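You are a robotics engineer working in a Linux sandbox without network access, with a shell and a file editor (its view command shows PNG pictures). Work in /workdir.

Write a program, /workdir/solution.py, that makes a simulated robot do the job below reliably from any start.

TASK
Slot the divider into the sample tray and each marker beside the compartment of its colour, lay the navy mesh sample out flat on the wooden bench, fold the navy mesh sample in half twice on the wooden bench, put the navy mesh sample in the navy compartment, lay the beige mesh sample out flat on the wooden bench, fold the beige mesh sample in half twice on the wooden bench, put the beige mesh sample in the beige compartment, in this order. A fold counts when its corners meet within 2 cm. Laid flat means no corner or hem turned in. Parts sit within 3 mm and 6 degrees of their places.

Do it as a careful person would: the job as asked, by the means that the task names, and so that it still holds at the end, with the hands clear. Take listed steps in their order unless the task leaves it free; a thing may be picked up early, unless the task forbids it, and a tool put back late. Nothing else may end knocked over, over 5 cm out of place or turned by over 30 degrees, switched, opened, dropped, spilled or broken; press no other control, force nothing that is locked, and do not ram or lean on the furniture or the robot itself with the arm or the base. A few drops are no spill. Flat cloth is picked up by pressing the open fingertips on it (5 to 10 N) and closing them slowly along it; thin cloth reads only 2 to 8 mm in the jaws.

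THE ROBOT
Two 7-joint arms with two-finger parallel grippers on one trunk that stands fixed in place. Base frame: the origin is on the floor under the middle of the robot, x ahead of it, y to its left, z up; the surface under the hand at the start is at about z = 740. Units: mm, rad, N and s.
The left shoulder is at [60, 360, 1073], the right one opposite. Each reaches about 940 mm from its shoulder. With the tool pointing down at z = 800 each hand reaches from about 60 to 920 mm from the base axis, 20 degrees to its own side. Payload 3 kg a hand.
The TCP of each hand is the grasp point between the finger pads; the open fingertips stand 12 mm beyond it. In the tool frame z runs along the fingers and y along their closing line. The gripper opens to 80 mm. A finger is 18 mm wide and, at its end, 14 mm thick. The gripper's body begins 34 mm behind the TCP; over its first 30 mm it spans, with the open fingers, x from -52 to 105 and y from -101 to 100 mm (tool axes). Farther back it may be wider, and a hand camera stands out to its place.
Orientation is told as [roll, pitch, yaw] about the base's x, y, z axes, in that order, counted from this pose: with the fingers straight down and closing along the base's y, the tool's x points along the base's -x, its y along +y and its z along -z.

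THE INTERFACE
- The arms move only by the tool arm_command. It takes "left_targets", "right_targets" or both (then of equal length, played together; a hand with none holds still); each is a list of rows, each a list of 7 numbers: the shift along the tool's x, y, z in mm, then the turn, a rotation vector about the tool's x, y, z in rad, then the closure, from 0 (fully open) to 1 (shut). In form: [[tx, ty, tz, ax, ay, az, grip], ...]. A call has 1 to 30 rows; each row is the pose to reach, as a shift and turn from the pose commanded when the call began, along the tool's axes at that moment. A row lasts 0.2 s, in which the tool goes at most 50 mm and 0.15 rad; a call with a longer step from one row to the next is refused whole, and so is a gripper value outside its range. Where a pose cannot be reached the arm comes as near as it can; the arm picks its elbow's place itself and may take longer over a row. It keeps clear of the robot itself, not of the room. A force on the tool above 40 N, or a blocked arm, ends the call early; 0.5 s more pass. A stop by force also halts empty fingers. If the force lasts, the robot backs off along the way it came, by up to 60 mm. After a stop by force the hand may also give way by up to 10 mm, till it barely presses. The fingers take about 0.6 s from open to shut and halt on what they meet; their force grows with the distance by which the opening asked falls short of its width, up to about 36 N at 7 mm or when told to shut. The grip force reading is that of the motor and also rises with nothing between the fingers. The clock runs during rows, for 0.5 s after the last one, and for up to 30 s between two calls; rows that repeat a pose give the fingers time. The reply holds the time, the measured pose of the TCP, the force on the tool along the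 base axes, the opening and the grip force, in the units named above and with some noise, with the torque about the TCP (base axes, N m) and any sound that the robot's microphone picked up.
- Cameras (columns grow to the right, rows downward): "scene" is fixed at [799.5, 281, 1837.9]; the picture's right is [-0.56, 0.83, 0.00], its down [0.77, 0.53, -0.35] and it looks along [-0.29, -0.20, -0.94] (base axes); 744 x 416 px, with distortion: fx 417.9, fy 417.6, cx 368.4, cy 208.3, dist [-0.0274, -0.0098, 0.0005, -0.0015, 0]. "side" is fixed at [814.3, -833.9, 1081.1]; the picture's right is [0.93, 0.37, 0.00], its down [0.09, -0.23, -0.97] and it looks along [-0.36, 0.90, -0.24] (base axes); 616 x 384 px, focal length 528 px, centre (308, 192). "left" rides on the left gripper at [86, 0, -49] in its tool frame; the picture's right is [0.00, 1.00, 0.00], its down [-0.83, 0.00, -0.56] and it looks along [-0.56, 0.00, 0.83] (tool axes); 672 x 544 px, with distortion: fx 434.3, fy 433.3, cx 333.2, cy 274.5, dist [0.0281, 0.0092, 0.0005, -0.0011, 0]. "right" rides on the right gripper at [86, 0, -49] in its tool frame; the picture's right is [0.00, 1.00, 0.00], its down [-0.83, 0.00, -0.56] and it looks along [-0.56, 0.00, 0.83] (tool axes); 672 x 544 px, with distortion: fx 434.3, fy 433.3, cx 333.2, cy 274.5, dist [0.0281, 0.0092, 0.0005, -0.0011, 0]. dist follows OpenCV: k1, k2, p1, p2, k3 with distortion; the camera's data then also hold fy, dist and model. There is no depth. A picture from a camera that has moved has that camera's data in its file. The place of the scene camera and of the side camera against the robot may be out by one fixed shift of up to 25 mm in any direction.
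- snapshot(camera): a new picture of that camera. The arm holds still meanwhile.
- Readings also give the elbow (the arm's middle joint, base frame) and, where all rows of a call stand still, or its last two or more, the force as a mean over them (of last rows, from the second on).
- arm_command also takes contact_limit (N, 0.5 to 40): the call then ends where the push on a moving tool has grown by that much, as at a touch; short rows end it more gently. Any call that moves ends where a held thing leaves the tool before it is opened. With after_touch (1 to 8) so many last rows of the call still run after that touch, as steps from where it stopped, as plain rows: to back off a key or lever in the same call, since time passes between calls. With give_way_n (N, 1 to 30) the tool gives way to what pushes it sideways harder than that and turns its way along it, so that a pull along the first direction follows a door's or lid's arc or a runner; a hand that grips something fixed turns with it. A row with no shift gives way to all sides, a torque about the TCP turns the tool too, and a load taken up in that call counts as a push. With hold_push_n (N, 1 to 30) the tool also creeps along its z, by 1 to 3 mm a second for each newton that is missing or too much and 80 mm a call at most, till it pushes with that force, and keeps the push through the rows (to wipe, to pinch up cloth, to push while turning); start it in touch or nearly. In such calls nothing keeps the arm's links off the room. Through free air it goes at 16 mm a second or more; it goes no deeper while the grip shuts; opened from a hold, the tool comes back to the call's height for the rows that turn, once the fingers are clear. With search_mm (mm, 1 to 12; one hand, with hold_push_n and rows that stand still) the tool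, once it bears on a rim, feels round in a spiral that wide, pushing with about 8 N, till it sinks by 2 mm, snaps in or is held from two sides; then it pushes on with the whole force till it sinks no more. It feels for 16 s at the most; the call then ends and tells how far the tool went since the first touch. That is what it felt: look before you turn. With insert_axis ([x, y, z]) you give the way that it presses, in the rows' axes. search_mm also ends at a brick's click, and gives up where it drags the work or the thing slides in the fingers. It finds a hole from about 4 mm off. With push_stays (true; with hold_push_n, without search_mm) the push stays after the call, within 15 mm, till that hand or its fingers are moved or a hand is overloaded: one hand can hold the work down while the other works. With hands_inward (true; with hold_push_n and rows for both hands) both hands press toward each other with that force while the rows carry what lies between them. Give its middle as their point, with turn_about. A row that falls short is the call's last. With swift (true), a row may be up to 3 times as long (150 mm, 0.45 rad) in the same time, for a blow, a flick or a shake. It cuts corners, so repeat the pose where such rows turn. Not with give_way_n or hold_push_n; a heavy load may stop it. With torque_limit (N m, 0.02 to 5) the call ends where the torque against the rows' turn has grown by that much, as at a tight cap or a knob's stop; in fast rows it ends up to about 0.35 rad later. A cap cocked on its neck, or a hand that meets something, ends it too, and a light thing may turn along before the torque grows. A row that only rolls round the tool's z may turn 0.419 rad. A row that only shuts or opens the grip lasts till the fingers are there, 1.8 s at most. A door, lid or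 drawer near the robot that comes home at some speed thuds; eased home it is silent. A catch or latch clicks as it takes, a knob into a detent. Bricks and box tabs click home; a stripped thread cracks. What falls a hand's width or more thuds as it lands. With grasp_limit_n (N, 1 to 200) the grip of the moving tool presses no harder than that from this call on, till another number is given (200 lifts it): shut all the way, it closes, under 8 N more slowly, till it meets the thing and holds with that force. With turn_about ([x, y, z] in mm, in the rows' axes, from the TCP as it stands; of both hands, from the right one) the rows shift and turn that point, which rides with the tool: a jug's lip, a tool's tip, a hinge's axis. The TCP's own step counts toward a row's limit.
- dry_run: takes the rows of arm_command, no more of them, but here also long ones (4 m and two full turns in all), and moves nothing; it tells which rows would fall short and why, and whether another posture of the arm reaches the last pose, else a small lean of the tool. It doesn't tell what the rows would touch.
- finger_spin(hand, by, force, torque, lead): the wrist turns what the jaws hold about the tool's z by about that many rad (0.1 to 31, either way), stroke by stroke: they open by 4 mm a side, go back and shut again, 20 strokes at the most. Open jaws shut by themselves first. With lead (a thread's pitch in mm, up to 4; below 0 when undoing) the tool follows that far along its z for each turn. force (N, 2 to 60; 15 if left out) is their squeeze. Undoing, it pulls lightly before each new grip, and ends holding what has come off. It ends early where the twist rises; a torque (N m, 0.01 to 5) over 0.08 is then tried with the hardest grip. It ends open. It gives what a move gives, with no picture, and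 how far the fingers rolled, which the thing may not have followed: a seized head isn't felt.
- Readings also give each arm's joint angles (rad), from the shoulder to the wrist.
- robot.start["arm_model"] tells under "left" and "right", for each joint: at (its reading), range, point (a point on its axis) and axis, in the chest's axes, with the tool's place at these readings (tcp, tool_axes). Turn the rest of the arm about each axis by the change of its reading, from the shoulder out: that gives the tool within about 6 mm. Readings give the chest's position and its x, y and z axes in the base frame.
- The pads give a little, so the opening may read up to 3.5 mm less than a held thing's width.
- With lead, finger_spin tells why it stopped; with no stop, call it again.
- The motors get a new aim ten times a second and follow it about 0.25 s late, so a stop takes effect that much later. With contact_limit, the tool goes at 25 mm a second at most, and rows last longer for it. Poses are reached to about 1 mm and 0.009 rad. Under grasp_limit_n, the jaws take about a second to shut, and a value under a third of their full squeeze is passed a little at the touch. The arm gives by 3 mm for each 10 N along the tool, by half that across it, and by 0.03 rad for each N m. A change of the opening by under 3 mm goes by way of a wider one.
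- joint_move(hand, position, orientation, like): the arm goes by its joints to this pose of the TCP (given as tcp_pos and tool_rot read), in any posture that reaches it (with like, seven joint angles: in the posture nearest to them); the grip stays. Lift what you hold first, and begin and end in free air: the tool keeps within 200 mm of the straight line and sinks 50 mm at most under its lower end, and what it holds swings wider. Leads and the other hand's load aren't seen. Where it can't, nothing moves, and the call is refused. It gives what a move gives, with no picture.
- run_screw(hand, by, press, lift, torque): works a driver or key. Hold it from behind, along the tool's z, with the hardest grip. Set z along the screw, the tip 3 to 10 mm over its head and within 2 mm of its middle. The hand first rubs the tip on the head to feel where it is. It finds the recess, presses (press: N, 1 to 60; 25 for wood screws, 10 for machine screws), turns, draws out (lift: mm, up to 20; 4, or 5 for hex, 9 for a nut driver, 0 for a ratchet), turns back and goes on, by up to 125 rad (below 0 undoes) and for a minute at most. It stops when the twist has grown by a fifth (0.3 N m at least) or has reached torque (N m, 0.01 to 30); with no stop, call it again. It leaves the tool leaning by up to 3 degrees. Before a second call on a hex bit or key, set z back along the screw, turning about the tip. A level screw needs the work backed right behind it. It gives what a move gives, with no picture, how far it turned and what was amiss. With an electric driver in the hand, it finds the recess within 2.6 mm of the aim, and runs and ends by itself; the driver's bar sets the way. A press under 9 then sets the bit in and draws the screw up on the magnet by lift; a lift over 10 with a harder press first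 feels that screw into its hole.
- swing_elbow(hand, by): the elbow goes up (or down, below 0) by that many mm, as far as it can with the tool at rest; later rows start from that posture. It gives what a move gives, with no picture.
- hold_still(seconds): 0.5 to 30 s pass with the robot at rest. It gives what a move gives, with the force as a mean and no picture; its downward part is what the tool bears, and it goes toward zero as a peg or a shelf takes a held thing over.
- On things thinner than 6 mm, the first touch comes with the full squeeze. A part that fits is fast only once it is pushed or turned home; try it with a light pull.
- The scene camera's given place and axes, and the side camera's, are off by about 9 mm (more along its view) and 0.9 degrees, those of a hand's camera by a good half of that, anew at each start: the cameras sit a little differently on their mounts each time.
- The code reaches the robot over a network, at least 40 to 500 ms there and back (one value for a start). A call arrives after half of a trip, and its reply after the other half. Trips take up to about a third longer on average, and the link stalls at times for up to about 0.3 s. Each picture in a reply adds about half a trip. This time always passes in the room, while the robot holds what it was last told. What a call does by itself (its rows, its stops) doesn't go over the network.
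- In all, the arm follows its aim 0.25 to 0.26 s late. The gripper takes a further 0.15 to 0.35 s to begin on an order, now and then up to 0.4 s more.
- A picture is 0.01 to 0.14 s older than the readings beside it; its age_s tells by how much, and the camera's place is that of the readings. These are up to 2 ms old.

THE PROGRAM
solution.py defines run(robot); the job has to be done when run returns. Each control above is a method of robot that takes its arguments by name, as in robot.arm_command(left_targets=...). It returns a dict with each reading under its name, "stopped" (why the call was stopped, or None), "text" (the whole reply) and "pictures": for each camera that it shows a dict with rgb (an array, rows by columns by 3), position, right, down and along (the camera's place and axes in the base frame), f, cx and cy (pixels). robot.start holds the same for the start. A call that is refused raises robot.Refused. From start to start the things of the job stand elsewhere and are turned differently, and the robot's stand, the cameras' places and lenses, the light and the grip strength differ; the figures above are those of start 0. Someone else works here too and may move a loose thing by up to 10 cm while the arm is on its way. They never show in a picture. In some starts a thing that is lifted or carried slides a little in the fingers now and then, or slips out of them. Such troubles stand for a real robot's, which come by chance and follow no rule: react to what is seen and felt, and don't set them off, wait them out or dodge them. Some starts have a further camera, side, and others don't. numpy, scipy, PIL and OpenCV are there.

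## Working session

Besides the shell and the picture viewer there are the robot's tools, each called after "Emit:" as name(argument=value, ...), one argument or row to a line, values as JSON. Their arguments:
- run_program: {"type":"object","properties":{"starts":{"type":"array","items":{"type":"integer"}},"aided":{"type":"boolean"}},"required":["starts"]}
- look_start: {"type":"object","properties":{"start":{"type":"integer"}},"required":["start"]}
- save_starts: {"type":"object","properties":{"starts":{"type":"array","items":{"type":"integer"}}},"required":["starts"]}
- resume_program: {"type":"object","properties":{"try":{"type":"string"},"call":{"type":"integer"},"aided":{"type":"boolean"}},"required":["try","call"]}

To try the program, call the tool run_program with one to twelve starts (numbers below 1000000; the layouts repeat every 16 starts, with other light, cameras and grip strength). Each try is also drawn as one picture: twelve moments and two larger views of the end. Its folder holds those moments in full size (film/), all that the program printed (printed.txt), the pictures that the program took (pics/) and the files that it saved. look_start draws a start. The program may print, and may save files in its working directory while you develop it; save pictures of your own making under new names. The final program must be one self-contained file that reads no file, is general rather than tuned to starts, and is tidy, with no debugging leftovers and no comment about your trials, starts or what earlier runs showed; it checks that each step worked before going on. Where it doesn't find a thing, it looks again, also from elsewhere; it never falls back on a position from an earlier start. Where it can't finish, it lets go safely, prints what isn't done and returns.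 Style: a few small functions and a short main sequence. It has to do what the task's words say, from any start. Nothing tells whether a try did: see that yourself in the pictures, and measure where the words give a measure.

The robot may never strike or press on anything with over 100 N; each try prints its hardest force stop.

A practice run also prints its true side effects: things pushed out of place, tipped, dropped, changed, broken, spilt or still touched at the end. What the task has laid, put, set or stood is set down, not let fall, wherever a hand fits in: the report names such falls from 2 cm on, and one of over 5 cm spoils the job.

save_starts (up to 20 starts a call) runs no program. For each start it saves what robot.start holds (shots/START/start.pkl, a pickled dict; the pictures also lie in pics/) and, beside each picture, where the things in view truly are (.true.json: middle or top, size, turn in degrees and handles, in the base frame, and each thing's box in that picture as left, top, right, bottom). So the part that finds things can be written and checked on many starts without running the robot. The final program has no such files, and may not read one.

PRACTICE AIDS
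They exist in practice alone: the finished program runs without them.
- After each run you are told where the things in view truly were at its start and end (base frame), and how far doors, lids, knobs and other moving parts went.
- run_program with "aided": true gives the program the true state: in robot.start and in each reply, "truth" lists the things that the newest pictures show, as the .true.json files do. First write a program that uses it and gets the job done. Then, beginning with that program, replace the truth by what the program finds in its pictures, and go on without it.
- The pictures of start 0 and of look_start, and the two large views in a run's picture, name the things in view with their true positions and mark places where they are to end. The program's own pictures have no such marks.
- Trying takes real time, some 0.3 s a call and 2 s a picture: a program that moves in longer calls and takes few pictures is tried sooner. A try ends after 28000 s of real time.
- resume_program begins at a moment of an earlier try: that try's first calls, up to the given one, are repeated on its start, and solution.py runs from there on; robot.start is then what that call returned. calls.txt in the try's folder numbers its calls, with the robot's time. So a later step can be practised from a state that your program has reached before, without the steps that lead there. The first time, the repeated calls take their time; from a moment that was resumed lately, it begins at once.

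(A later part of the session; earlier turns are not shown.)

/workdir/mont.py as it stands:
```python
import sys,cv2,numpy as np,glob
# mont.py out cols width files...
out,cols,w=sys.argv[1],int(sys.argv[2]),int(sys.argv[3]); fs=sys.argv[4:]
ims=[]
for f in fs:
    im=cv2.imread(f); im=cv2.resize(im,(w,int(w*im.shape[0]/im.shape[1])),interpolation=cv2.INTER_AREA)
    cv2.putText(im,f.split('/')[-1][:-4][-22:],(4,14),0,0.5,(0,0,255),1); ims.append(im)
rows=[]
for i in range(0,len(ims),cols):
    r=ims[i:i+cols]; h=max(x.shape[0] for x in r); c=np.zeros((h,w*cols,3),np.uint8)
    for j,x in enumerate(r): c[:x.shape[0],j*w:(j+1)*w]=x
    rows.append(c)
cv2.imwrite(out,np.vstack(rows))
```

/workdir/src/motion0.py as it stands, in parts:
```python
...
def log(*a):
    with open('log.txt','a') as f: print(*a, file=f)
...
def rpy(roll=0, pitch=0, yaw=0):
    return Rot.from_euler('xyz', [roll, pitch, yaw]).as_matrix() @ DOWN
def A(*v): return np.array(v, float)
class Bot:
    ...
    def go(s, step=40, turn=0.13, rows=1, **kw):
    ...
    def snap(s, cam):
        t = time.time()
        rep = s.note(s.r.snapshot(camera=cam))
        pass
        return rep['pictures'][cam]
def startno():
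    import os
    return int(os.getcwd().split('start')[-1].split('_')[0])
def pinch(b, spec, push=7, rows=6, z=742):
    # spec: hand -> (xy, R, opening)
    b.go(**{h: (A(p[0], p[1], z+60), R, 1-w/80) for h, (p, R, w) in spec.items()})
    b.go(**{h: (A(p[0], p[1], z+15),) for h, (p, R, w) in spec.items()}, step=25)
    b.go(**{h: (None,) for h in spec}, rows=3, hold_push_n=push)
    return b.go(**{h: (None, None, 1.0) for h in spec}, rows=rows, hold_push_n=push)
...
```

Emit:
run_program(
  starts=[1,2,3,4,5,6,7,8,9,10,11,12],
  aided=true,
)

```text
start 1: the program ran to its end; ended at 83 s after 41 calls; force stops 0; side effects: none; picture: runs/005_start1/film.png
truly, at the start (base frame, mm): tray divider middle [813.0, -100.0, 767.0], turned -90.0 degrees; navy marker middle [663.0, -133.0, 761.0], turned 16.0 degrees; beige marker middle [677.0, 32.0, 761.0], turned -131.0 degrees; navy mesh sample middle [456.0, 257.0, 756.0]; wooden bench top [723.0, -310.0, 740.0], turned -90.0 degrees; navy compartment top [503.0, -419.0, 746.0], turned -90.0 degrees; beige mesh sample middle [781.0, 281.0, 756.0]; beige compartment top [703.0, -419.0, 746.0], turned -90.0 degrees; sample tray middle [603.0, -450.0, 755.0], turned -90.0 degrees
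truly, at the end (base frame, mm): tray divider middle [813.0, -100.0, 767.0], turned -90.0 degrees; navy marker middle [663.0, -133.0, 761.0], turned 16.0 degrees; beige marker middle [677.0, 32.0, 761.0], turned -131.0 degrees; navy mesh sample middle [456.0, 249.0, 756.0]; wooden bench top [723.0, -310.0, 740.0], turned -90.0 degrees; navy compartment top [503.0, -419.0, 746.0], turned -90.0 degrees; beige mesh sample middle [781.0, 281.0, 756.0]; beige compartment top [703.0, -419.0, 746.0], turned -90.0 degrees; sample tray middle [603.0, -450.0, 755.0], turned -90.0 degrees; divider rest middle [783.0, -100.0, 749.0], turned -90.0 degrees

start 2: the program ran to its end; ended at 75 s after 41 calls; force stops 0; side effects: none; picture: runs/005_start2/film.png
truly, at the start (base frame, mm): tray divider middle [770.0, 3.0, 767.0], turned -87.0 degrees; navy marker middle [647.0, -62.0, 761.0], turned 11.0 degrees; beige marker middle [587.0, 71.0, 761.0], turned -93.0 degrees; navy mesh sample middle [406.0, 357.0, 756.0]; wooden bench top [673.0, -210.0, 740.0], turned -90.0 degrees; navy compartment top [453.0, -319.0, 746.0], turned -90.0 degrees; beige mesh sample middle [731.0, 338.0, 757.0]; beige compartment top [653.0, -319.0, 746.0], turned -90.0 degrees; sample tray middle [553.0, -350.0, 755.0], turned -90.0 degrees; divider rest middle [740.0, 1.0, 749.0], turned -87.0 degrees
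truly, at the end (base frame, mm): tray divider middle [770.0, 3.0, 767.0], turned -87.0 degrees; navy marker middle [647.0, -62.0, 761.0], turned 11.0 degrees; beige marker middle [587.0, 71.0, 761.0], turned -93.0 degrees; navy mesh sample middle [403.0, 345.0, 756.0]; wooden bench top [673.0, -210.0, 740.0], turned -90.0 degrees; navy compartment top [453.0, -319.0, 746.0], turned -90.0 degrees; beige mesh sample middle [731.0, 338.0, 757.0]; beige compartment top [653.0, -319.0, 746.0], turned -90.0 degrees; sample tray middle [553.0, -350.0, 755.0], turned -90.0 degrees; divider rest middle [740.0, 1.0, 749.0], turned -87.0 degrees

start 3: the program ran to its end; ended at 87 s after 41 calls; force stops 0; side effects: none; picture: runs/005_start3/film.png
truly, at the start (base frame, mm): tray divider middle [763.0, -150.0, 767.0], turned -90.0 degrees; navy marker middle [633.0, -270.0, 761.0], turned 85.0 degrees; beige marker middle [690.0, -14.0, 767.0], turned -85.0 degrees; navy mesh sample middle [406.0, 206.0, 756.0]; wooden bench top [673.0, -360.0, 740.0], turned -90.0 degrees; navy compartment top [453.0, -469.0, 746.0], turned -90.0 degrees; beige mesh sample middle [732.0, 214.0, 756.0]; beige compartment top [653.0, -469.0, 746.0], turned -90.0 degrees; sample tray middle [553.0, -500.0, 755.0], turned -90.0 degrees; divider rest middle [733.0, -150.0, 749.0], turned -90.0 degrees
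truly, at the end (base frame, mm): tray divider middle [763.0, -150.0, 767.0], turned -90.0 degrees; navy marker middle [633.0, -270.0, 761.0], turned 85.0 degrees; beige marker middle [690.0, -14.0, 767.0], turned -85.0 degrees; navy mesh sample middle [408.0, 190.0, 756.0]; wooden bench top [673.0, -360.0, 740.0], turned -90.0 degrees; navy compartment top [453.0, -469.0, 746.0], turned -90.0 degrees; beige mesh sample middle [732.0, 214.0, 756.0]; beige compartment top [653.0, -469.0, 746.0], turned -90.0 degrees; sample tray middle [553.0, -500.0, 755.0], turned -90.0 degrees; divider rest middle [733.0, -150.0, 749.0], turned -90.0 degrees

start 4: the program ran to its end; ended at 91 s after 41 calls; force stops 0; side effects: none; picture: runs/005_start4/film.png
truly, at the start (base frame, mm): tray divider middle [813.0, 0.0, 767.0], turned -90.0 degrees; navy marker middle [742.0, -107.0, 770.0], turned -40.0 degrees; beige marker middle [674.0, 43.0, 761.0], turned 44.0 degrees; navy mesh sample middle [456.0, 357.0, 756.0]; wooden bench top [723.0, -210.0, 740.0], turned -90.0 degrees; navy compartment top [503.0, -319.0, 746.0], turned -90.0 degrees; beige mesh sample middle [779.0, 360.0, 756.0]; beige compartment top [703.0, -319.0, 746.0], turned -90.0 degrees; sample tray middle [603.0, -350.0, 755.0], turned -90.0 degrees; divider rest middle [783.0, 0.0, 749.0], turned -90.0 degrees
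truly, at the end (base frame, mm): tray divider middle [813.0, 0.0, 767.0], turned -90.0 degrees; navy marker middle [742.0, -107.0, 770.0], turned -40.0 degrees; beige marker middle [674.0, 43.0, 761.0], turned 44.0 degrees; navy mesh sample middle [456.0, 353.0, 756.0]; wooden bench top [723.0, -210.0, 740.0], turned -90.0 degrees; navy compartment top [503.0, -319.0, 746.0], turned -90.0 degrees; beige mesh sample middle [779.0, 360.0, 756.0]; beige compartment top [703.0, -319.0, 746.0], turned -90.0 degrees; sample tray middle [603.0, -350.0, 755.0], turned -90.0 degrees; divider rest middle [783.0, 0.0, 749.0], turned -90.0 degrees

start 5: the program ran to its end; ended at 72 s after 41 calls; force stops 2, the hardest at 40 N; side effects: none; picture: runs/005_start5/film.png
truly, at the start (base frame, mm): tray divider middle [758.0, -1.0, 767.0], turned -94.0 degrees; navy marker middle [673.0, -82.0, 770.0], turned -8.0 degrees; beige marker middle [709.0, 122.0, 770.0], turned -82.0 degrees; navy mesh sample middle [406.0, 356.0, 756.0]; wooden bench top [673.0, -210.0, 740.0], turned -90.0 degrees; navy compartment top [453.0, -319.0, 746.0], turned -90.0 degrees; beige mesh sample middle [724.0, 351.0, 756.0]; beige compartment top [653.0, -319.0, 746.0], turned -90.0 degrees; sample tray middle [553.0, -350.0, 755.0], turned -90.0 degrees; divider rest middle [728.0, 1.0, 749.0], turned -94.0 degrees
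truly, at the end (base frame, mm): tray divider middle [758.0, -1.0, 767.0], turned -94.0 degrees; navy marker middle [673.0, -82.0, 770.0], turned -8.0 degrees; beige marker middle [709.0, 122.0, 770.0], turned -82.0 degrees; navy mesh sample middle [406.0, 353.0, 756.0]; wooden bench top [673.0, -210.0, 740.0], turned -90.0 degrees; navy compartment top [453.0, -319.0, 746.0], turned -90.0 degrees; beige mesh sample middle [724.0, 351.0, 756.0]; beige compartment top [653.0, -319.0, 746.0], turned -90.0 degrees; sample tray middle [553.0, -350.0, 755.0], turned -90.0 degrees; divider rest middle [728.0, 1.0, 749.0], turned -94.0 degrees

start 6: the program ran to its end; ended at 79 s after 41 calls; force stops 1, the hardest at 40 N; side effects: none; picture: runs/005_start6/film.png
truly, at the start (base frame, mm): tray divider middle [763.0, -200.0, 767.0], turned -90.0 degrees; navy marker middle [624.0, -290.0, 761.0], turned 51.0 degrees; beige marker middle [718.0, -128.0, 770.0], turned 152.0 degrees; navy mesh sample middle [406.0, 157.0, 756.0]; wooden bench top [673.0, -410.0, 740.0], turned -90.0 degrees; navy compartment top [453.0, -519.0, 746.0], turned -90.0 degrees; beige mesh sample middle [755.0, 159.0, 756.0]; beige compartment top [653.0, -519.0, 746.0], turned -90.0 degrees; sample tray middle [553.0, -550.0, 755.0], turned -90.0 degrees; divider rest middle [733.0, -200.0, 749.0], turned -90.0 degrees
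truly, at the end (base frame, mm): tray divider middle [763.0, -200.0, 767.0], turned -90.0 degrees; navy marker middle [624.0, -290.0, 761.0], turned 51.0 degrees; beige marker middle [718.0, -128.0, 770.0], turned 152.0 degrees; navy mesh sample middle [401.0, 145.0, 756.0]; wooden bench top [673.0, -410.0, 740.0], turned -90.0 degrees; navy compartment top [453.0, -519.0, 746.0], turned -90.0 degrees; beige mesh sample middle [755.0, 159.0, 756.0]; beige compartment top [653.0, -519.0, 746.0], turned -90.0 degrees; sample tray middle [553.0, -550.0, 755.0], turned -90.0 degrees; divider rest middle [733.0, -200.0, 749.0], turned -90.0 degrees

start 7: the program ran to its end; ended at 88 s after 41 calls; force stops 0; side effects: none; picture: runs/005_start7/film.png
truly, at the start (base frame, mm): tray divider middle [813.0, -50.0, 767.0], turned -90.0 degrees; navy marker middle [665.0, -65.0, 761.0], turned -81.0 degrees; beige marker middle [718.0, 60.0, 767.0], turned 13.0 degrees; navy mesh sample middle [456.0, 307.0, 756.0]; wooden bench top [723.0, -260.0, 740.0], turned -90.0 degrees; navy compartment top [503.0, -369.0, 746.0], turned -90.0 degrees; beige mesh sample middle [761.0, 333.0, 756.0]; beige compartment top [703.0, -369.0, 746.0], turned -90.0 degrees; sample tray middle [603.0, -400.0, 755.0], turned -90.0 degrees; divider rest middle [783.0, -50.0, 749.0], turned -90.0 degrees
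truly, at the end (base frame, mm): tray divider middle [813.0, -50.0, 767.0], turned -90.0 degrees; navy marker middle [665.0, -65.0, 761.0], turned -81.0 degrees; beige marker middle [718.0, 60.0, 767.0], turned 13.0 degrees; navy mesh sample middle [455.0, 299.0, 756.0]; wooden bench top [723.0, -260.0, 740.0], turned -90.0 degrees; navy compartment top [503.0, -369.0, 746.0], turned -90.0 degrees; beige mesh sample middle [761.0, 333.0, 756.0]; beige compartment top [703.0, -369.0, 746.0], turned -90.0 degrees; sample tray middle [603.0, -400.0, 755.0], turned -90.0 degrees; divider rest middle [783.0, -50.0, 749.0], turned -90.0 degrees

start 8: the program ran to its end; ended at 82 s after 41 calls; force stops 0; side effects: none; picture: runs/005_start8/film.png
truly, at the start (base frame, mm): tray divider middle [812.0, -66.0, 767.0], turned -91.0 degrees; navy marker middle [698.0, -178.0, 761.0], turned 83.0 degrees; beige marker middle [640.0, -13.0, 761.0], turned 62.0 degrees; navy mesh sample middle [456.0, 306.0, 756.0]; wooden bench top [723.0, -260.0, 740.0], turned -90.0 degrees; navy compartment top [503.0, -369.0, 746.0], turned -90.0 degrees; beige mesh sample middle [776.0, 333.0, 757.0]; beige compartment top [703.0, -369.0, 746.0], turned -90.0 degrees; sample tray middle [603.0, -400.0, 755.0], turned -90.0 degrees; divider rest middle [782.0, -66.0, 749.0], turned -91.0 degrees
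truly, at the end (base frame, mm): tray divider middle [812.0, -66.0, 767.0], turned -91.0 degrees; navy marker middle [698.0, -178.0, 761.0], turned 83.0 degrees; beige marker middle [640.0, -13.0, 761.0], turned 62.0 degrees; navy mesh sample middle [456.0, 295.0, 756.0]; wooden bench top [723.0, -260.0, 740.0], turned -90.0 degrees; navy compartment top [503.0, -369.0, 746.0], turned -90.0 degrees; beige mesh sample middle [776.0, 333.0, 757.0]; beige compartment top [703.0, -369.0, 746.0], turned -90.0 degrees; sample tray middle [603.0, -400.0, 755.0], turned -90.0 degrees; divider rest middle [782.0, -66.0, 749.0], turned -91.0 degrees

start 9: the program ran to its end; ended at 56 s after 41 calls; force stops 4, the hardest at 40 N; side effects: none; picture: runs/005_start9/film.png
truly, at the start (base frame, mm): tray divider middle [820.0, -66.0, 767.0], turned -92.0 degrees; navy marker middle [777.0, -88.0, 770.0], turned -153.0 degrees; beige marker middle [731.0, -18.0, 768.0], turned -178.0 degrees; navy mesh sample middle [456.0, 307.0, 756.0]; wooden bench top [723.0, -260.0, 740.0], turned -90.0 degrees; navy compartment top [503.0, -369.0, 746.0], turned -90.0 degrees; beige mesh sample middle [757.0, 314.0, 756.0]; beige compartment top [703.0, -369.0, 746.0], turned -90.0 degrees; sample tray middle [603.0, -400.0, 755.0], turned -90.0 degrees; divider rest middle [790.0, -65.0, 749.0], turned -92.0 degrees
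truly, at the end (base frame, mm): tray divider middle [820.0, -66.0, 767.0], turned -92.0 degrees; navy marker middle [777.0, -88.0, 770.0], turned -153.0 degrees; beige marker middle [731.0, -18.0, 768.0], turned -178.0 degrees; navy mesh sample middle [456.0, 305.0, 756.0]; wooden bench top [723.0, -260.0, 740.0], turned -90.0 degrees; navy compartment top [503.0, -369.0, 746.0], turned -90.0 degrees; beige mesh sample middle [757.0, 314.0, 756.0]; beige compartment top [703.0, -369.0, 746.0], turned -90.0 degrees; sample tray middle [603.0, -400.0, 755.0], turned -90.0 degrees; divider rest middle [790.0, -65.0, 749.0], turned -92.0 degrees

start 10: the program ran to its end; ended at 58 s after 41 calls; force stops 8, the hardest at 40 N; side effects: none; picture: runs/005_start10/film.png
truly, at the start (base frame, mm): tray divider middle [767.0, -9.0, 767.0], turned -92.0 degrees; navy marker middle [713.0, -119.0, 770.0], turned 28.0 degrees; beige marker middle [620.0, 33.0, 761.0], turned 4.0 degrees; navy mesh sample middle [406.0, 357.0, 756.0]; wooden bench top [673.0, -210.0, 740.0], turned -90.0 degrees; navy compartment top [453.0, -319.0, 746.0], turned -90.0 degrees; beige mesh sample middle [712.0, 360.0, 756.0]; beige compartment top [653.0, -319.0, 746.0], turned -90.0 degrees; sample tray middle [553.0, -350.0, 755.0], turned -90.0 degrees; divider rest middle [737.0, -8.0, 749.0], turned -92.0 degrees
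truly, at the end (base frame, mm): tray divider middle [767.0, -9.0, 767.0], turned -92.0 degrees; navy marker middle [713.0, -119.0, 770.0], turned 28.0 degrees; beige marker middle [620.0, 33.0, 761.0], turned 4.0 degrees; navy mesh sample middle [406.0, 356.0, 756.0]; wooden bench top [673.0, -210.0, 740.0], turned -90.0 degrees; navy compartment top [453.0, -319.0, 746.0], turned -90.0 degrees; beige mesh sample middle [712.0, 360.0, 756.0]; beige compartment top [653.0, -319.0, 746.0], turned -90.0 degrees; sample tray middle [553.0, -350.0, 755.0], turned -90.0 degrees; divider rest middle [737.0, -8.0, 749.0], turned -92.0 degrees

start 11: the program ran to its end; ended at 61 s after 41 calls; force stops 8, the hardest at 40 N; side effects: none; picture: runs/005_start11/film.png
truly, at the start (base frame, mm): tray divider middle [813.0, -50.0, 767.0], turned -90.0 degrees; navy marker middle [714.0, -122.0, 766.0], turned 176.0 degrees; beige marker middle [673.0, -19.0, 761.0], turned -153.0 degrees; navy mesh sample middle [456.0, 307.0, 756.0]; wooden bench top [723.0, -260.0, 740.0], turned -90.0 degrees; navy compartment top [503.0, -369.0, 746.0], turned -90.0 degrees; beige mesh sample middle [777.0, 330.0, 756.0]; beige compartment top [703.0, -369.0, 746.0], turned -90.0 degrees; sample tray middle [603.0, -400.0, 755.0], turned -90.0 degrees; divider rest middle [783.0, -50.0, 749.0], turned -90.0 degrees
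truly, at the end (base frame, mm): tray divider middle [813.0, -50.0, 767.0], turned -90.0 degrees; navy marker middle [714.0, -122.0, 766.0], turned 176.0 degrees; beige marker middle [673.0, -19.0, 761.0], turned -153.0 degrees; navy mesh sample middle [457.0, 305.0, 756.0]; wooden bench top [723.0, -260.0, 740.0], turned -90.0 degrees; navy compartment top [503.0, -369.0, 746.0], turned -90.0 degrees; beige mesh sample middle [777.0, 330.0, 756.0]; beige compartment top [703.0, -369.0, 746.0], turned -90.0 degrees; sample tray middle [603.0, -400.0, 755.0], turned -90.0 degrees; divider rest middle [783.0, -50.0, 749.0], turned -90.0 degrees

start 12: the program ran to its end; ended at 87 s after 41 calls; force stops 0; side effects: none; picture: runs/005_start12/film.png
truly, at the start (base frame, mm): tray divider middle [865.0, -23.0, 767.0], turned -94.0 degrees; navy marker middle [814.0, -89.0, 770.0], turned 162.0 degrees; beige marker middle [769.0, 72.0, 765.0], turned 142.0 degrees; navy mesh sample middle [506.0, 357.0, 756.0]; wooden bench top [773.0, -210.0, 740.0], turned -90.0 degrees; navy compartment top [553.0, -319.0, 746.0], turned -90.0 degrees; beige mesh sample middle [851.0, 387.0, 756.0]; beige compartment top [753.0, -319.0, 746.0], turned -90.0 degrees; sample tray middle [653.0, -350.0, 755.0], turned -90.0 degrees; divider rest middle [835.0, -21.0, 749.0], turned -94.0 degrees
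truly, at the end (base frame, mm): tray divider middle [865.0, -23.0, 767.0], turned -94.0 degrees; navy marker middle [814.0, -89.0, 770.0], turned 162.0 degrees; beige marker middle [769.0, 72.0, 765.0], turned 142.0 degrees; navy mesh sample middle [501.0, 346.0, 756.0]; wooden bench top [773.0, -210.0, 740.0], turned -90.0 degrees; navy compartment top [553.0, -319.0, 746.0], turned -90.0 degrees; beige mesh sample middle [851.0, 387.0, 756.0]; beige compartment top [753.0, -319.0, 746.0], turned -90.0 degrees; sample tray middle [653.0, -350.0, 755.0], turned -90.0 degrees; divider rest middle [835.0, -21.0, 749.0], turned -94.0 degrees
```

```bash
cd /workdir; for r in $(ls -dv runs/005*); do echo $r $(head -1 $r/log.txt) $(tail -1 $r/log.txt); grep RES $r/log.txt; done
```

```text
runs/005_start1 1797871266.0190449 185.73025274276733
RES (36, 7, 6) 90 40.0 5.6 5.5
RES (36, 7, 6) 45 55.400000000000006 5.4 5.4
RES (36, 7, 6) 0 46.0 0.0 0.0
RES (36, 7, 6) 90 58.0 3.6 3.7
runs/005_start2 1797871314.2256181 153.1464982032776
RES (50, 7, 6) 90 47.0 4.2 4.2
RES (50, 7, 6) 45 64.5 6.0 6.0
RES (50, 7, 6) 0 53.0 0.0 0.0
RES (50, 7, 6) 90 65.0 4.4 4.4
runs/005_start3 1797871266.6284592 199.30719208717346
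RES (64, 7, 6) 90 54.0 4.6 4.6
RES (64, 7, 6) 45 73.6 5.3 5.3
RES (64, 7, 6) 0 60.0 6.3 4.2
RES (64, 7, 6) 90 72.0 4.7 4.5
runs/005_start4 1797871210.7533588 223.29353618621826
RES (36, 10, 15) 90 40.0 4.3 4.3
RES (36, 10, 15) 45 55.400000000000006 0.0 0.0
RES (36, 10, 15) 0 46.0 1.5 0.0
RES (36, 10, 15) 90 58.0 4.3 4.3
runs/005_start5 1797871314.3936336 130.02255845069885
RES (50, 10, 15) 90 47.0 0.1 0.1
RES (50, 10, 15) 45 64.5 0.0 0.0
RES (50, 10, 15) 0 53.0 0.0 0.0
RES (50, 10, 15) 90 65.0 42.9 0.1
runs/005_start6 1797871210.1775877 213.51548528671265
RES (64, 10, 15) 90 54.0 4.7 4.7
RES (64, 10, 15) 45 73.6 4.7 4.7
RES (64, 10, 15) 0 60.0 4.8 4.7
RES (64, 10, 15) 90 72.0 4.8 4.8
runs/005_start7 1797871265.711326 187.61975860595703
RES (36, 5, 15) 90 40.0 4.7 4.6
RES (36, 5, 15) 45 55.400000000000006 3.0 2.4
RES (36, 5, 15) 0 46.0 1.8 0.0
RES (36, 5, 15) 90 58.0 4.0 4.0
runs/005_start8 1797871313.9742618 166.28570008277893
RES (50, 5, 15) 90 47.0 4.3 4.3
RES (50, 5, 15) 45 64.5 4.4 4.4
RES (50, 5, 15) 0 53.0 4.1 4.1
RES (50, 5, 15) 90 65.0 5.4 5.4
runs/005_start9 1797871209.2860456 121.90726065635681
RES (26, 10, 15) 90 35.0 23.0 0.2
RES (26, 10, 15) 45 48.900000000000006 23.1 0.0
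RES (26, 10, 15) 0 41.0 23.0 0.1
RES (26, 10, 15) 90 53.0 23.3 0.0
runs/005_start10 1797871313.2847848 92.27810764312744
RES (36, 15, 15) 90 40.0 27.2 0.1
RES (36, 15, 15) 45 55.400000000000006 30.0 0.1
RES (36, 15, 15) 0 46.0 30.0 0.1
RES (36, 15, 15) 90 58.0 25.3 0.0
runs/005_start11 1797871210.7604022 136.82607007026672
RES (50, 15, 15) 90 47.0 25.3 0.0
RES (50, 15, 15) 45 64.5 35.7 0.0
RES (50, 15, 15) 0 53.0 42.4 0.1
RES (50, 15, 15) 90 65.0 41.2 0.0
runs/005_start12 1797871266.1534324 202.6071915626526
RES (50, 7, 25) 90 47.0 4.7 4.7
RES (50, 7, 25) 45 64.5 4.4 4.4
RES (50, 7, 25) 0 53.0 3.3 3.3
RES (50, 7, 25) 90 65.0 4.4 4.3
```

```bash
cd /workdir
sed -n 4,9p runs/005_start9/log.txt;  sed -n 4,9p runs/005_start10/log.txt; grep -B2 -A1 stopped runs/005_start5/log.txt runs/005_start6/log.txt | cut -d/ -f2-;  python3 mont.py v/a.png 4 400 $(ls runs/005_start8/pics/*left.png | grep -v 000_) $(ls runs/005_start3/pics/*left.png | grep -v 000_)
```

```text
  call 3.3s t=6.8  ('left', [441.6, 158.2, 757.6], [-0.3, -0.8, 0.6], 25.8)
  call 5.7s t=8.1  ('left', [442.2, 157.8, 755.7], [0.1, 0.3, 2.3], 26.0)
  call 3.5s t=8.9 stopped in row 1 (left hand):  ('left', [441.9, 157.9, 755.8], [0.0, -0.4, 0.4], 23.0)
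  call 3.7s t=10.2  ('left', [443.9, 160.4, 795.4], [0.6, -0.2, 0.7], 0.2)
RES (26, 10, 15) 90 35.0 23.0 0.2
  call 2.1s t=11.6  ('left', [442.1, 159.5, 758.9], [1.5, 0.3, 0.3], 0.2)
  call 2.3s t=6.6  ('left', [391.7, 214.0, 757.3], [-0.7, 0.0, -0.2], 36.1)
  call 3.5s t=8.0 stopped in row 3 (left hand):  ('left', [393.3, 213.3, 755.8], [0.6, -1.2, 3.0], 36.1)
  call 4.7s t=9.3 stopped in row 3 (left hand):  ('left', [394.0, 213.1, 756.9], [0.0, -0.6, 2.4], 27.2)
  call 2.9s t=10.5  ('left', [392.3, 215.5, 795.1], [0.0, 0.4, 0.1], 0.1)
RES (36, 15, 15) 90 40.0 27.2 0.1
  call 1.8s t=11.8  ('left', [392.3, 215.4, 758.6], [-0.3, -0.4, -0.6], 0.1)
005_start5/log.txt-  call 3.2s t=6.3  ('left', [391.6, 221.7, 802.5], [-0.3, -0.6, 0.0], 49.6)
005_start5/log.txt-  call 2.8s t=7.4  ('left', [391.8, 221.4, 757.0], [-0.2, 0.5, -0.7], 49.8)
005_start5/log.txt:  call 4.6s t=8.9 stopped in row 3 (left hand):  ('left', [392.8, 220.6, 755.5], [-0.2, -0.2, 4.9], 49.8)
005_start5/log.txt-  call 16.2s t=14.4  ('left', [392.6, 221.5, 755.2], [-1.3, 0.5, 5.9], 0.1)
--
005_start5/log.txt-  call 1.4s t=61.1  ('left', [390.3, 235.0, 755.8], [0.1, -0.1, 0.4], 49.9)
005_start5/log.txt-  call 2.8s t=62.3  ('left', [390.4, 235.2, 755.4], [-0.5, -0.4, 9.1], 49.9)
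005_start5/log.txt:  call 2.7s t=63.3 stopped in row 2 (left hand):  ('left', [390.6, 235.2, 755.8], [-1.1, -0.6, 2.4], 42.9)
005_start5/log.txt-  call 2.3s t=64.5  ('left', [389.4, 233.9, 795.5], [0.8, -0.2, -0.4], 0.1)
--
005_start6/log.txt-  call 4.4s t=22.4  ('left', [391.2, 30.3, 858.4], [-0.2, -0.2, 0.5], 63.8)
005_start6/log.txt-  call 2.0s t=24.5  ('left', [390.0, 43.9, 797.5], [-0.1, 0.2, 0.2], 63.8)
005_start6/log.txt:  call 3.1s t=25.7 stopped in row 2 (left hand):  ('left', [390.5, 42.8, 755.7], [-0.4, 0.7, 3.9], 64.3)
005_start6/log.txt-  call 4.1s t=26.9  ('left', [390.5, 42.9, 755.4], [-2.4, 0.8, 12.9], 64.3)
```

View /workdir/v/a.png

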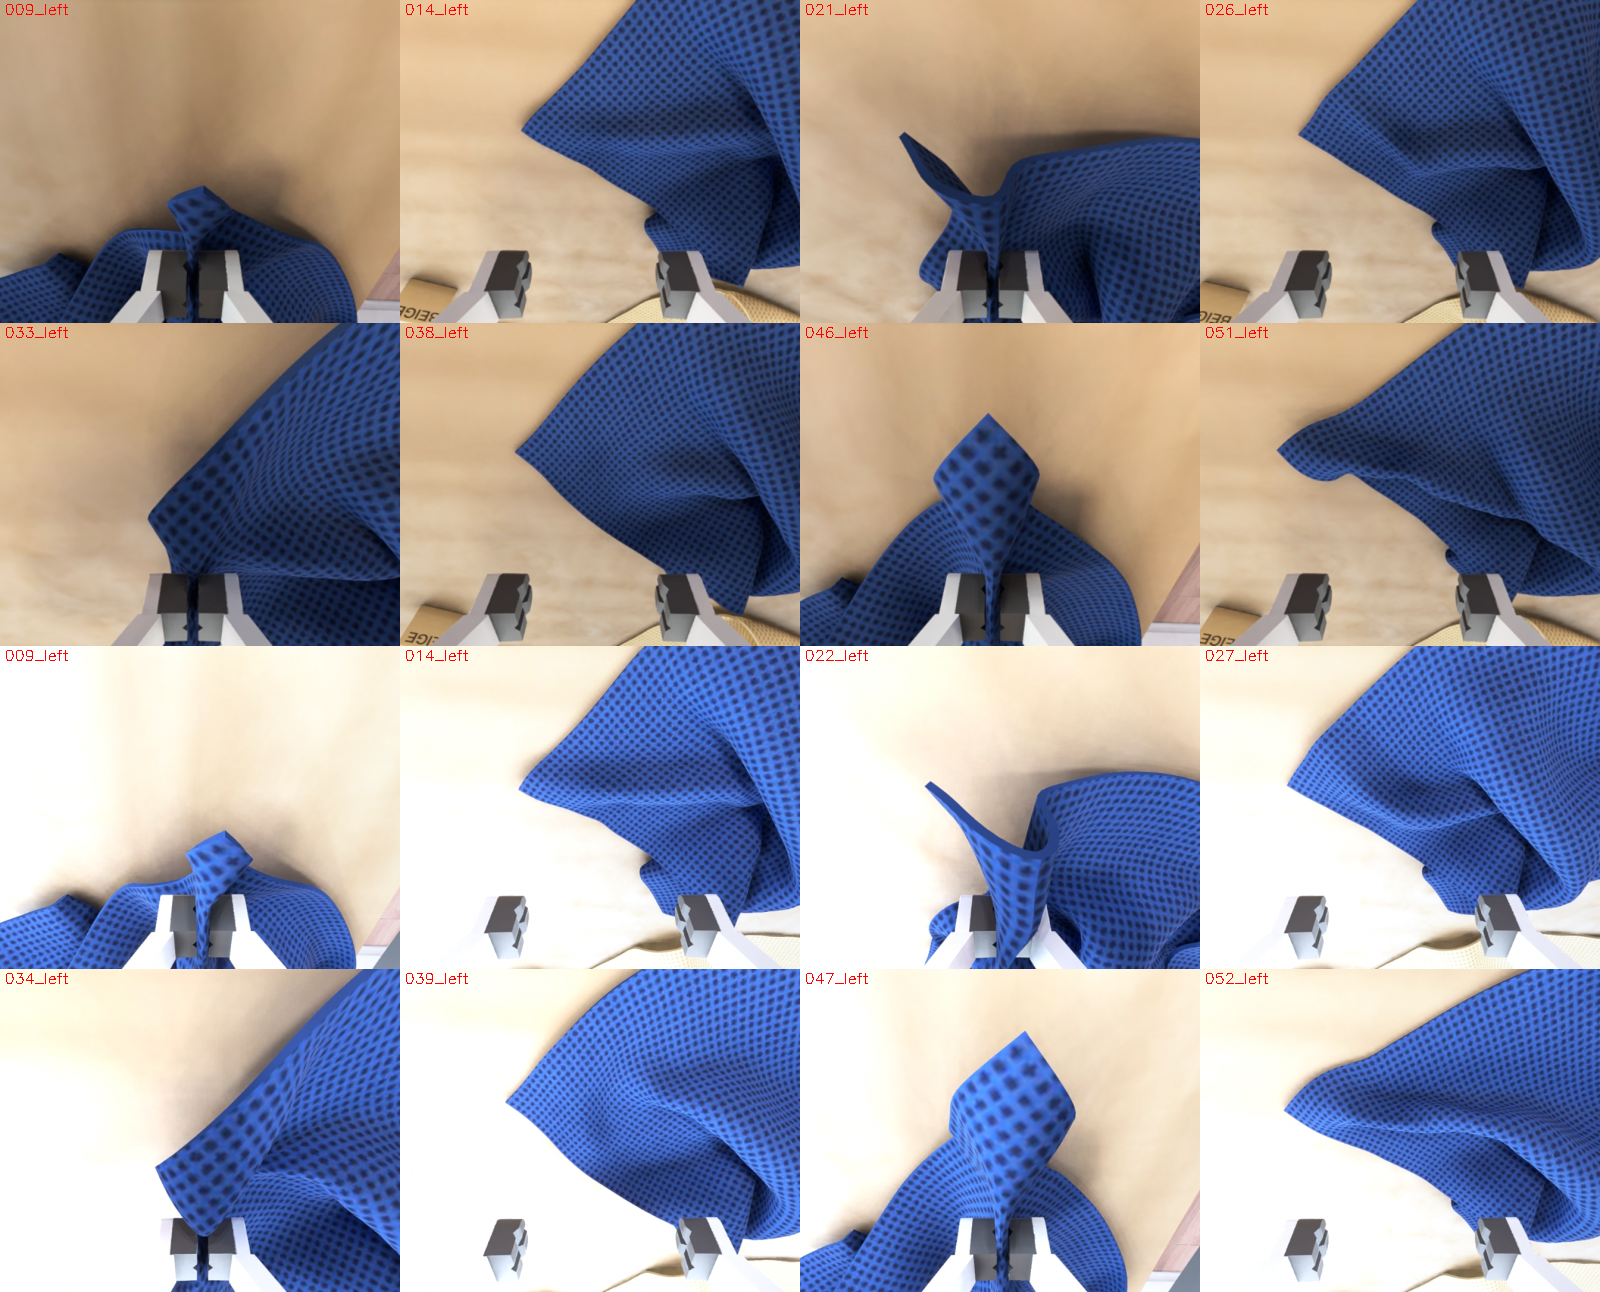

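```bash
cd /workdir; cat >> src/motion0.py <<'EOF'
def topview(b, h, x, y, height=420, yaw=0, pitch=0.594):
    R = rpy(0, pitch, yaw); along = R@A(-0.5617,0,0.8273)
    cam = A(x, y, 740) - along*height/-along[2]
    b.go(**{h: (cam - R@A(86,0,-49), R)})
    return b.snap(h)
EOF
cat > exp/e4.py <<'EOF'
def run(robot):
    b = Bot(robot); n = startno(); t0=time.time(); log(t0)
    T = b.truth
    k = [4,5,9,10,12,15].index(n)
    ang, w, inset = [(90,50,47),(90,50,47),(45,50,62),(135,50,62),(0,56,58),(0,56,58)][k]
    offs = [(0,90,180),(-90,45,0),(0,45,-45),(0,-45,45),(0,90,180),(180,45,0)][k]
    c = A(*T['navy mesh sample']['corners'][1]); m = A(*T['navy mesh sample']['centre'])
    topview(b,'left',m[0]+20,m[1],330)
    b.go(left=(A(450,600,1150),rpy()))
    p = c+A(0,inset,0); R = rpy(0,0,np.radians(ang))
    b.go(right=(A(c[0],c[1],950),rpy(0,0,np.radians(ang)/2)))
    r = pinch(b, {'right': (p, R, w)}, push=6, rows=15)
    for o in offs:
        b.go(right=(c+A(20,120,540),), step=45)
        y0 = rpy(0,0,np.radians(ang+o))
        b.go(right=(c+A(20,170,540),rpy(0,0,np.radians(ang+o/2))), turn=0.15); b.go(right=(None,y0), turn=0.15)
        b.go(right=[(c+A(20,150,430),),(c+A(20,0,180),),(c+A(20,-230,35),)], step=45)
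        topview(b,'left',c[0]+20,c[1]+30,400,pitch=0.4)
        b.go(left=(A(450,600,1150),rpy()))
    log(time.time()-t0)
EOF
cat src/motion0.py exp/e4.py > solution.py
```

```text
(no output)
```

Emit:
run_program(
  starts=[4,5,9,10,12,15],
  aided=true,
)

```text
start 4: the program ran to its end; ended at 70 s after 29 calls; force stops 1, the hardest at 52 N; side effects: sample navy is still touched; picture: runs/006_start4/film.png
truly, at the start (base frame, mm): tray divider middle [813.0, 0.0, 767.0], turned -90.0 degrees; navy marker middle [742.0, -107.0, 770.0], turned -40.0 degrees; beige marker middle [674.0, 43.0, 761.0], turned 44.0 degrees; navy mesh sample middle [456.0, 357.0, 756.0]; wooden bench top [723.0, -210.0, 740.0], turned -90.0 degrees; navy compartment top [503.0, -319.0, 746.0], turned -90.0 degrees; beige mesh sample middle [779.0, 360.0, 756.0]; beige compartment top [703.0, -319.0, 746.0], turned -90.0 degrees; sample tray middle [603.0, -350.0, 755.0], turned -90.0 degrees; divider rest middle [783.0, 0.0, 749.0], turned -90.0 degrees
truly, at the end (base frame, mm): tray divider middle [813.0, 0.0, 767.0], turned -90.0 degrees; navy marker middle [742.0, -107.0, 770.0], turned -40.0 degrees; beige marker middle [674.0, 43.0, 761.0], turned 44.0 degrees; navy mesh sample middle [182.0, -31.0, 498.0]; wooden bench top [723.0, -210.0, 740.0], turned -90.0 degrees; navy compartment top [503.0, -319.0, 746.0], turned -90.0 degrees; beige mesh sample middle [779.0, 360.0, 756.0]; beige compartment top [703.0, -319.0, 746.0], turned -90.0 degrees

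start 5: the program ran to its end; ended at 65 s after 29 calls; force stops 2, the hardest at 53 N; side effects: sample navy is still touched; picture: runs/006_start5/film.png
truly, at the start (base frame, mm): tray divider middle [758.0, -1.0, 767.0], turned -94.0 degrees; navy marker middle [673.0, -82.0, 770.0], turned -8.0 degrees; beige marker middle [709.0, 122.0, 770.0], turned -82.0 degrees; navy mesh sample middle [406.0, 356.0, 756.0]; wooden bench top [673.0, -210.0, 740.0], turned -90.0 degrees; navy compartment top [453.0, -319.0, 746.0], turned -90.0 degrees; beige mesh sample middle [724.0, 351.0, 756.0]; beige compartment top [653.0, -319.0, 746.0], turned -90.0 degrees; sample tray middle [553.0, -350.0, 755.0], turned -90.0 degrees; divider rest middle [728.0, 1.0, 749.0], turned -94.0 degrees
truly, at the end (base frame, mm): tray divider middle [758.0, -1.0, 767.0], turned -94.0 degrees; navy marker middle [673.0, -82.0, 770.0], turned -8.0 degrees; beige marker middle [709.0, 122.0, 770.0], turned -82.0 degrees; navy mesh sample middle [407.0, 198.0, 752.0]; wooden bench top [673.0, -210.0, 740.0], turned -90.0 degrees; navy compartment top [453.0, -319.0, 746.0], turned -90.0 degrees; beige mesh sample middle [724.0, 351.0, 756.0]; beige compartment top [653.0, -319.0, 746.0], turned -90.0 degrees; divider rest middle [728.0, 1.0, 749.0], turned -94.0 degrees

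start 9: the program ran to its end; ended at 70 s after 29 calls; force stops 3, the hardest at 58 N; side effects: sample navy is still touched; picture: runs/006_start9/film.png
truly, at the start (base frame, mm): tray divider middle [820.0, -66.0, 767.0], turned -92.0 degrees; navy marker middle [777.0, -88.0, 770.0], turned -153.0 degrees; beige marker middle [731.0, -18.0, 768.0], turned -178.0 degrees; navy mesh sample middle [456.0, 307.0, 756.0]; wooden bench top [723.0, -260.0, 740.0], turned -90.0 degrees; navy compartment top [503.0, -369.0, 746.0], turned -90.0 degrees; beige mesh sample middle [757.0, 314.0, 756.0]; beige compartment top [703.0, -369.0, 746.0], turned -90.0 degrees; sample tray middle [603.0, -400.0, 755.0], turned -90.0 degrees; divider rest middle [790.0, -65.0, 749.0], turned -92.0 degrees
truly, at the end (base frame, mm): tray divider middle [823.0, -67.0, 767.0], turned -93.0 degrees; navy marker middle [779.0, -89.0, 770.0], turned -154.0 degrees; beige marker middle [741.0, -48.0, 756.0], turned -174.0 degrees; navy mesh sample middle [613.0, 131.0, 752.0]; wooden bench top [723.0, -260.0, 740.0], turned -90.0 degrees; navy compartment top [503.0, -369.0, 746.0], turned -90.0 degrees; beige mesh sample middle [757.0, 314.0, 756.0]; beige compartment top [703.0, -369.0, 746.0], turned -90.0 degrees; divider rest middle [793.0, -66.0, 749.0], turned -93.0 degrees; sample tray middle [603.0, -400.0, 755.0], turned -90.0 degrees

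start 10: the program ran to its end; ended at 71 s after 29 calls; force stops 2, the hardest at 58 N; side effects: sample navy is still touched; picture: runs/006_start10/film.png
truly, at the start (base frame, mm): tray divider middle [767.0, -9.0, 767.0], turned -92.0 degrees; navy marker middle [713.0, -119.0, 770.0], turned 28.0 degrees; beige marker middle [620.0, 33.0, 761.0], turned 4.0 degrees; navy mesh sample middle [406.0, 357.0, 756.0]; wooden bench top [673.0, -210.0, 740.0], turned -90.0 degrees; navy compartment top [453.0, -319.0, 746.0], turned -90.0 degrees; beige mesh sample middle [712.0, 360.0, 756.0]; beige compartment top [653.0, -319.0, 746.0], turned -90.0 degrees; sample tray middle [553.0, -350.0, 755.0], turned -90.0 degrees; divider rest middle [737.0, -8.0, 749.0], turned -92.0 degrees
truly, at the end (base frame, mm): tray divider middle [767.0, -9.0, 767.0], turned -92.0 degrees; navy marker middle [713.0, -119.0, 770.0], turned 28.0 degrees; beige marker middle [620.0, 33.0, 761.0], turned 4.0 degrees; navy mesh sample middle [277.0, 138.0, 737.0]; wooden bench top [673.0, -210.0, 740.0], turned -90.0 degrees; navy compartment top [453.0, -319.0, 746.0], turned -90.0 degrees; beige mesh sample middle [712.0, 360.0, 756.0]; beige compartment top [653.0, -319.0, 746.0], turned -90.0 degrees

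start 12: the program ran to its end; ended at 71 s after 29 calls; force stops 2, the hardest at 53 N; side effects: sample navy is still touched; picture: runs/006_start12/film.png
truly, at the start (base frame, mm): tray divider middle [865.0, -23.0, 767.0], turned -94.0 degrees; navy marker middle [814.0, -89.0, 770.0], turned 162.0 degrees; beige marker middle [769.0, 72.0, 765.0], turned 142.0 degrees; navy mesh sample middle [506.0, 357.0, 756.0]; wooden bench top [773.0, -210.0, 740.0], turned -90.0 degrees; navy compartment top [553.0, -319.0, 746.0], turned -90.0 degrees; beige mesh sample middle [851.0, 387.0, 756.0]; beige compartment top [753.0, -319.0, 746.0], turned -90.0 degrees; sample tray middle [653.0, -350.0, 755.0], turned -90.0 degrees; divider rest middle [835.0, -21.0, 749.0], turned -94.0 degrees
truly, at the end (base frame, mm): tray divider middle [865.0, -23.0, 767.0], turned -94.0 degrees; navy marker middle [814.0, -89.0, 770.0], turned 162.0 degrees; beige marker middle [769.0, 72.0, 765.0], turned 142.0 degrees; navy mesh sample middle [256.0, 13.0, 468.0]; wooden bench top [773.0, -210.0, 740.0], turned -90.0 degrees; navy compartment top [553.0, -319.0, 746.0], turned -90.0 degrees; beige mesh sample middle [851.0, 387.0, 756.0]; beige compartment top [753.0, -319.0, 746.0], turned -90.0 degrees

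start 15: the program ran to its end; ended at 77 s after 29 calls; force stops 1, the hardest at 45 N; side effects: sample navy is still touched; picture: runs/006_start15/film.png
truly, at the start (base frame, mm): tray divider middle [821.0, -83.0, 767.0], turned -101.0 degrees; navy marker middle [765.0, -91.0, 770.0], turned 102.0 degrees; beige marker middle [747.0, 95.0, 761.0], turned -148.0 degrees; navy mesh sample middle [456.0, 307.0, 756.0]; wooden bench top [723.0, -260.0, 740.0], turned -90.0 degrees; navy compartment top [503.0, -369.0, 746.0], turned -90.0 degrees; beige mesh sample middle [791.0, 328.0, 756.0]; beige compartment top [703.0, -369.0, 746.0], turned -90.0 degrees; sample tray middle [603.0, -400.0, 755.0], turned -90.0 degrees; divider rest middle [792.0, -77.0, 749.0], turned -101.0 degrees
truly, at the end (base frame, mm): tray divider middle [821.0, -83.0, 767.0], turned -101.0 degrees; navy marker middle [765.0, -91.0, 770.0], turned 102.0 degrees; beige marker middle [747.0, 95.0, 761.0], turned -148.0 degrees; navy mesh sample middle [579.0, 199.0, 774.0]; wooden bench top [723.0, -260.0, 740.0], turned -90.0 degrees; navy compartment top [503.0, -369.0, 746.0], turned -90.0 degrees; beige mesh sample middle [791.0, 328.0, 756.0]; beige compartment top [703.0, -369.0, 746.0], turned -90.0 degrees; divider rest middle [792.0, -77.0, 749.0], turned -101.0 degrees
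```

```bash
cd /workdir; grep stopped runs/006*/log.txt; python3 mont.py v/a.png 4 420 $(for r in $(ls -dv runs/006*); do ls $r/pics/*left.png | grep -v 000_; done); ls runs/006_start4/pics
```

```text
runs/006_start10/log.txt:  call 12.2s t=27.5 stopped in row 16 (right hand) ('right', [410.7, -12.6, 760.6], [-0.4, -1.3, 3.1], 4.7)
runs/006_start10/log.txt:  call 15.0s t=45.2 stopped in row 17 (right hand) ('right', [559.3, -26.5, 758.5], [0.7, 0.4, 2.7], 4.6)
runs/006_start12/log.txt:  call 11.5s t=27.2 stopped in row 11 (right hand) ('right', [507.9, 118.7, 759.3], [0.5, 1.4, 5.0], 4.0)
runs/006_start12/log.txt:  call 12.6s t=45.2 stopped in row 13 (right hand) ('right', [365.4, 108.4, 764.9], [0.5, -0.7, 5.8], 3.7)
runs/006_start15/log.txt:  call 16.0s t=52.9 stopped in row 17 (right hand) ('right', [736.3, 1.3, 760.4], [0.0, -0.1, 3.7], 4.3)
runs/006_start4/log.txt:  call 12.1s t=26.0 stopped in row 14 (right hand) ('right', [457.0, 35.8, 756.8], [0.1, 0.0, 0.3], 4.8)
runs/006_start5/log.txt:  call 16.4s t=25.4 stopped in row 16 (right hand) ('right', [633.1, 60.4, 758.7], [1.7, -0.9, 1.8], 4.5)
runs/006_start5/log.txt:  call 15.2s t=58.6 stopped in row 16 (right hand) ('right', [344.1, 10.1, 758.0], [0.5, 0.4, 4.6], 4.5)
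runs/006_start9/log.txt:  call 16.2s t=25.1 stopped in row 17 (right hand) ('right', [464.5, -109.4, 757.2], [-0.3, -3.6, 10.2], 4.5)
runs/006_start9/log.txt:  call 14.5s t=43.0 stopped in row 17 (right hand) ('right', [334.1, -99.7, 758.0], [0.1, -0.7, 5.0], 4.5)
runs/006_start9/log.txt:  call 15.9s t=62.2 stopped in row 17 (right hand) ('right', [723.2, -9.6, 771.6], [1.2, 0.7, 0.2], 4.5)
000_left.json
000_left.png
000_right.json
000_right.png
000_scene.json
000_scene.png
000_side.json
000_side.png
002_left.json
002_left.png
018_left.json
018_left.png
028_left.json
028_left.png
037_left.json
037_left.png
```

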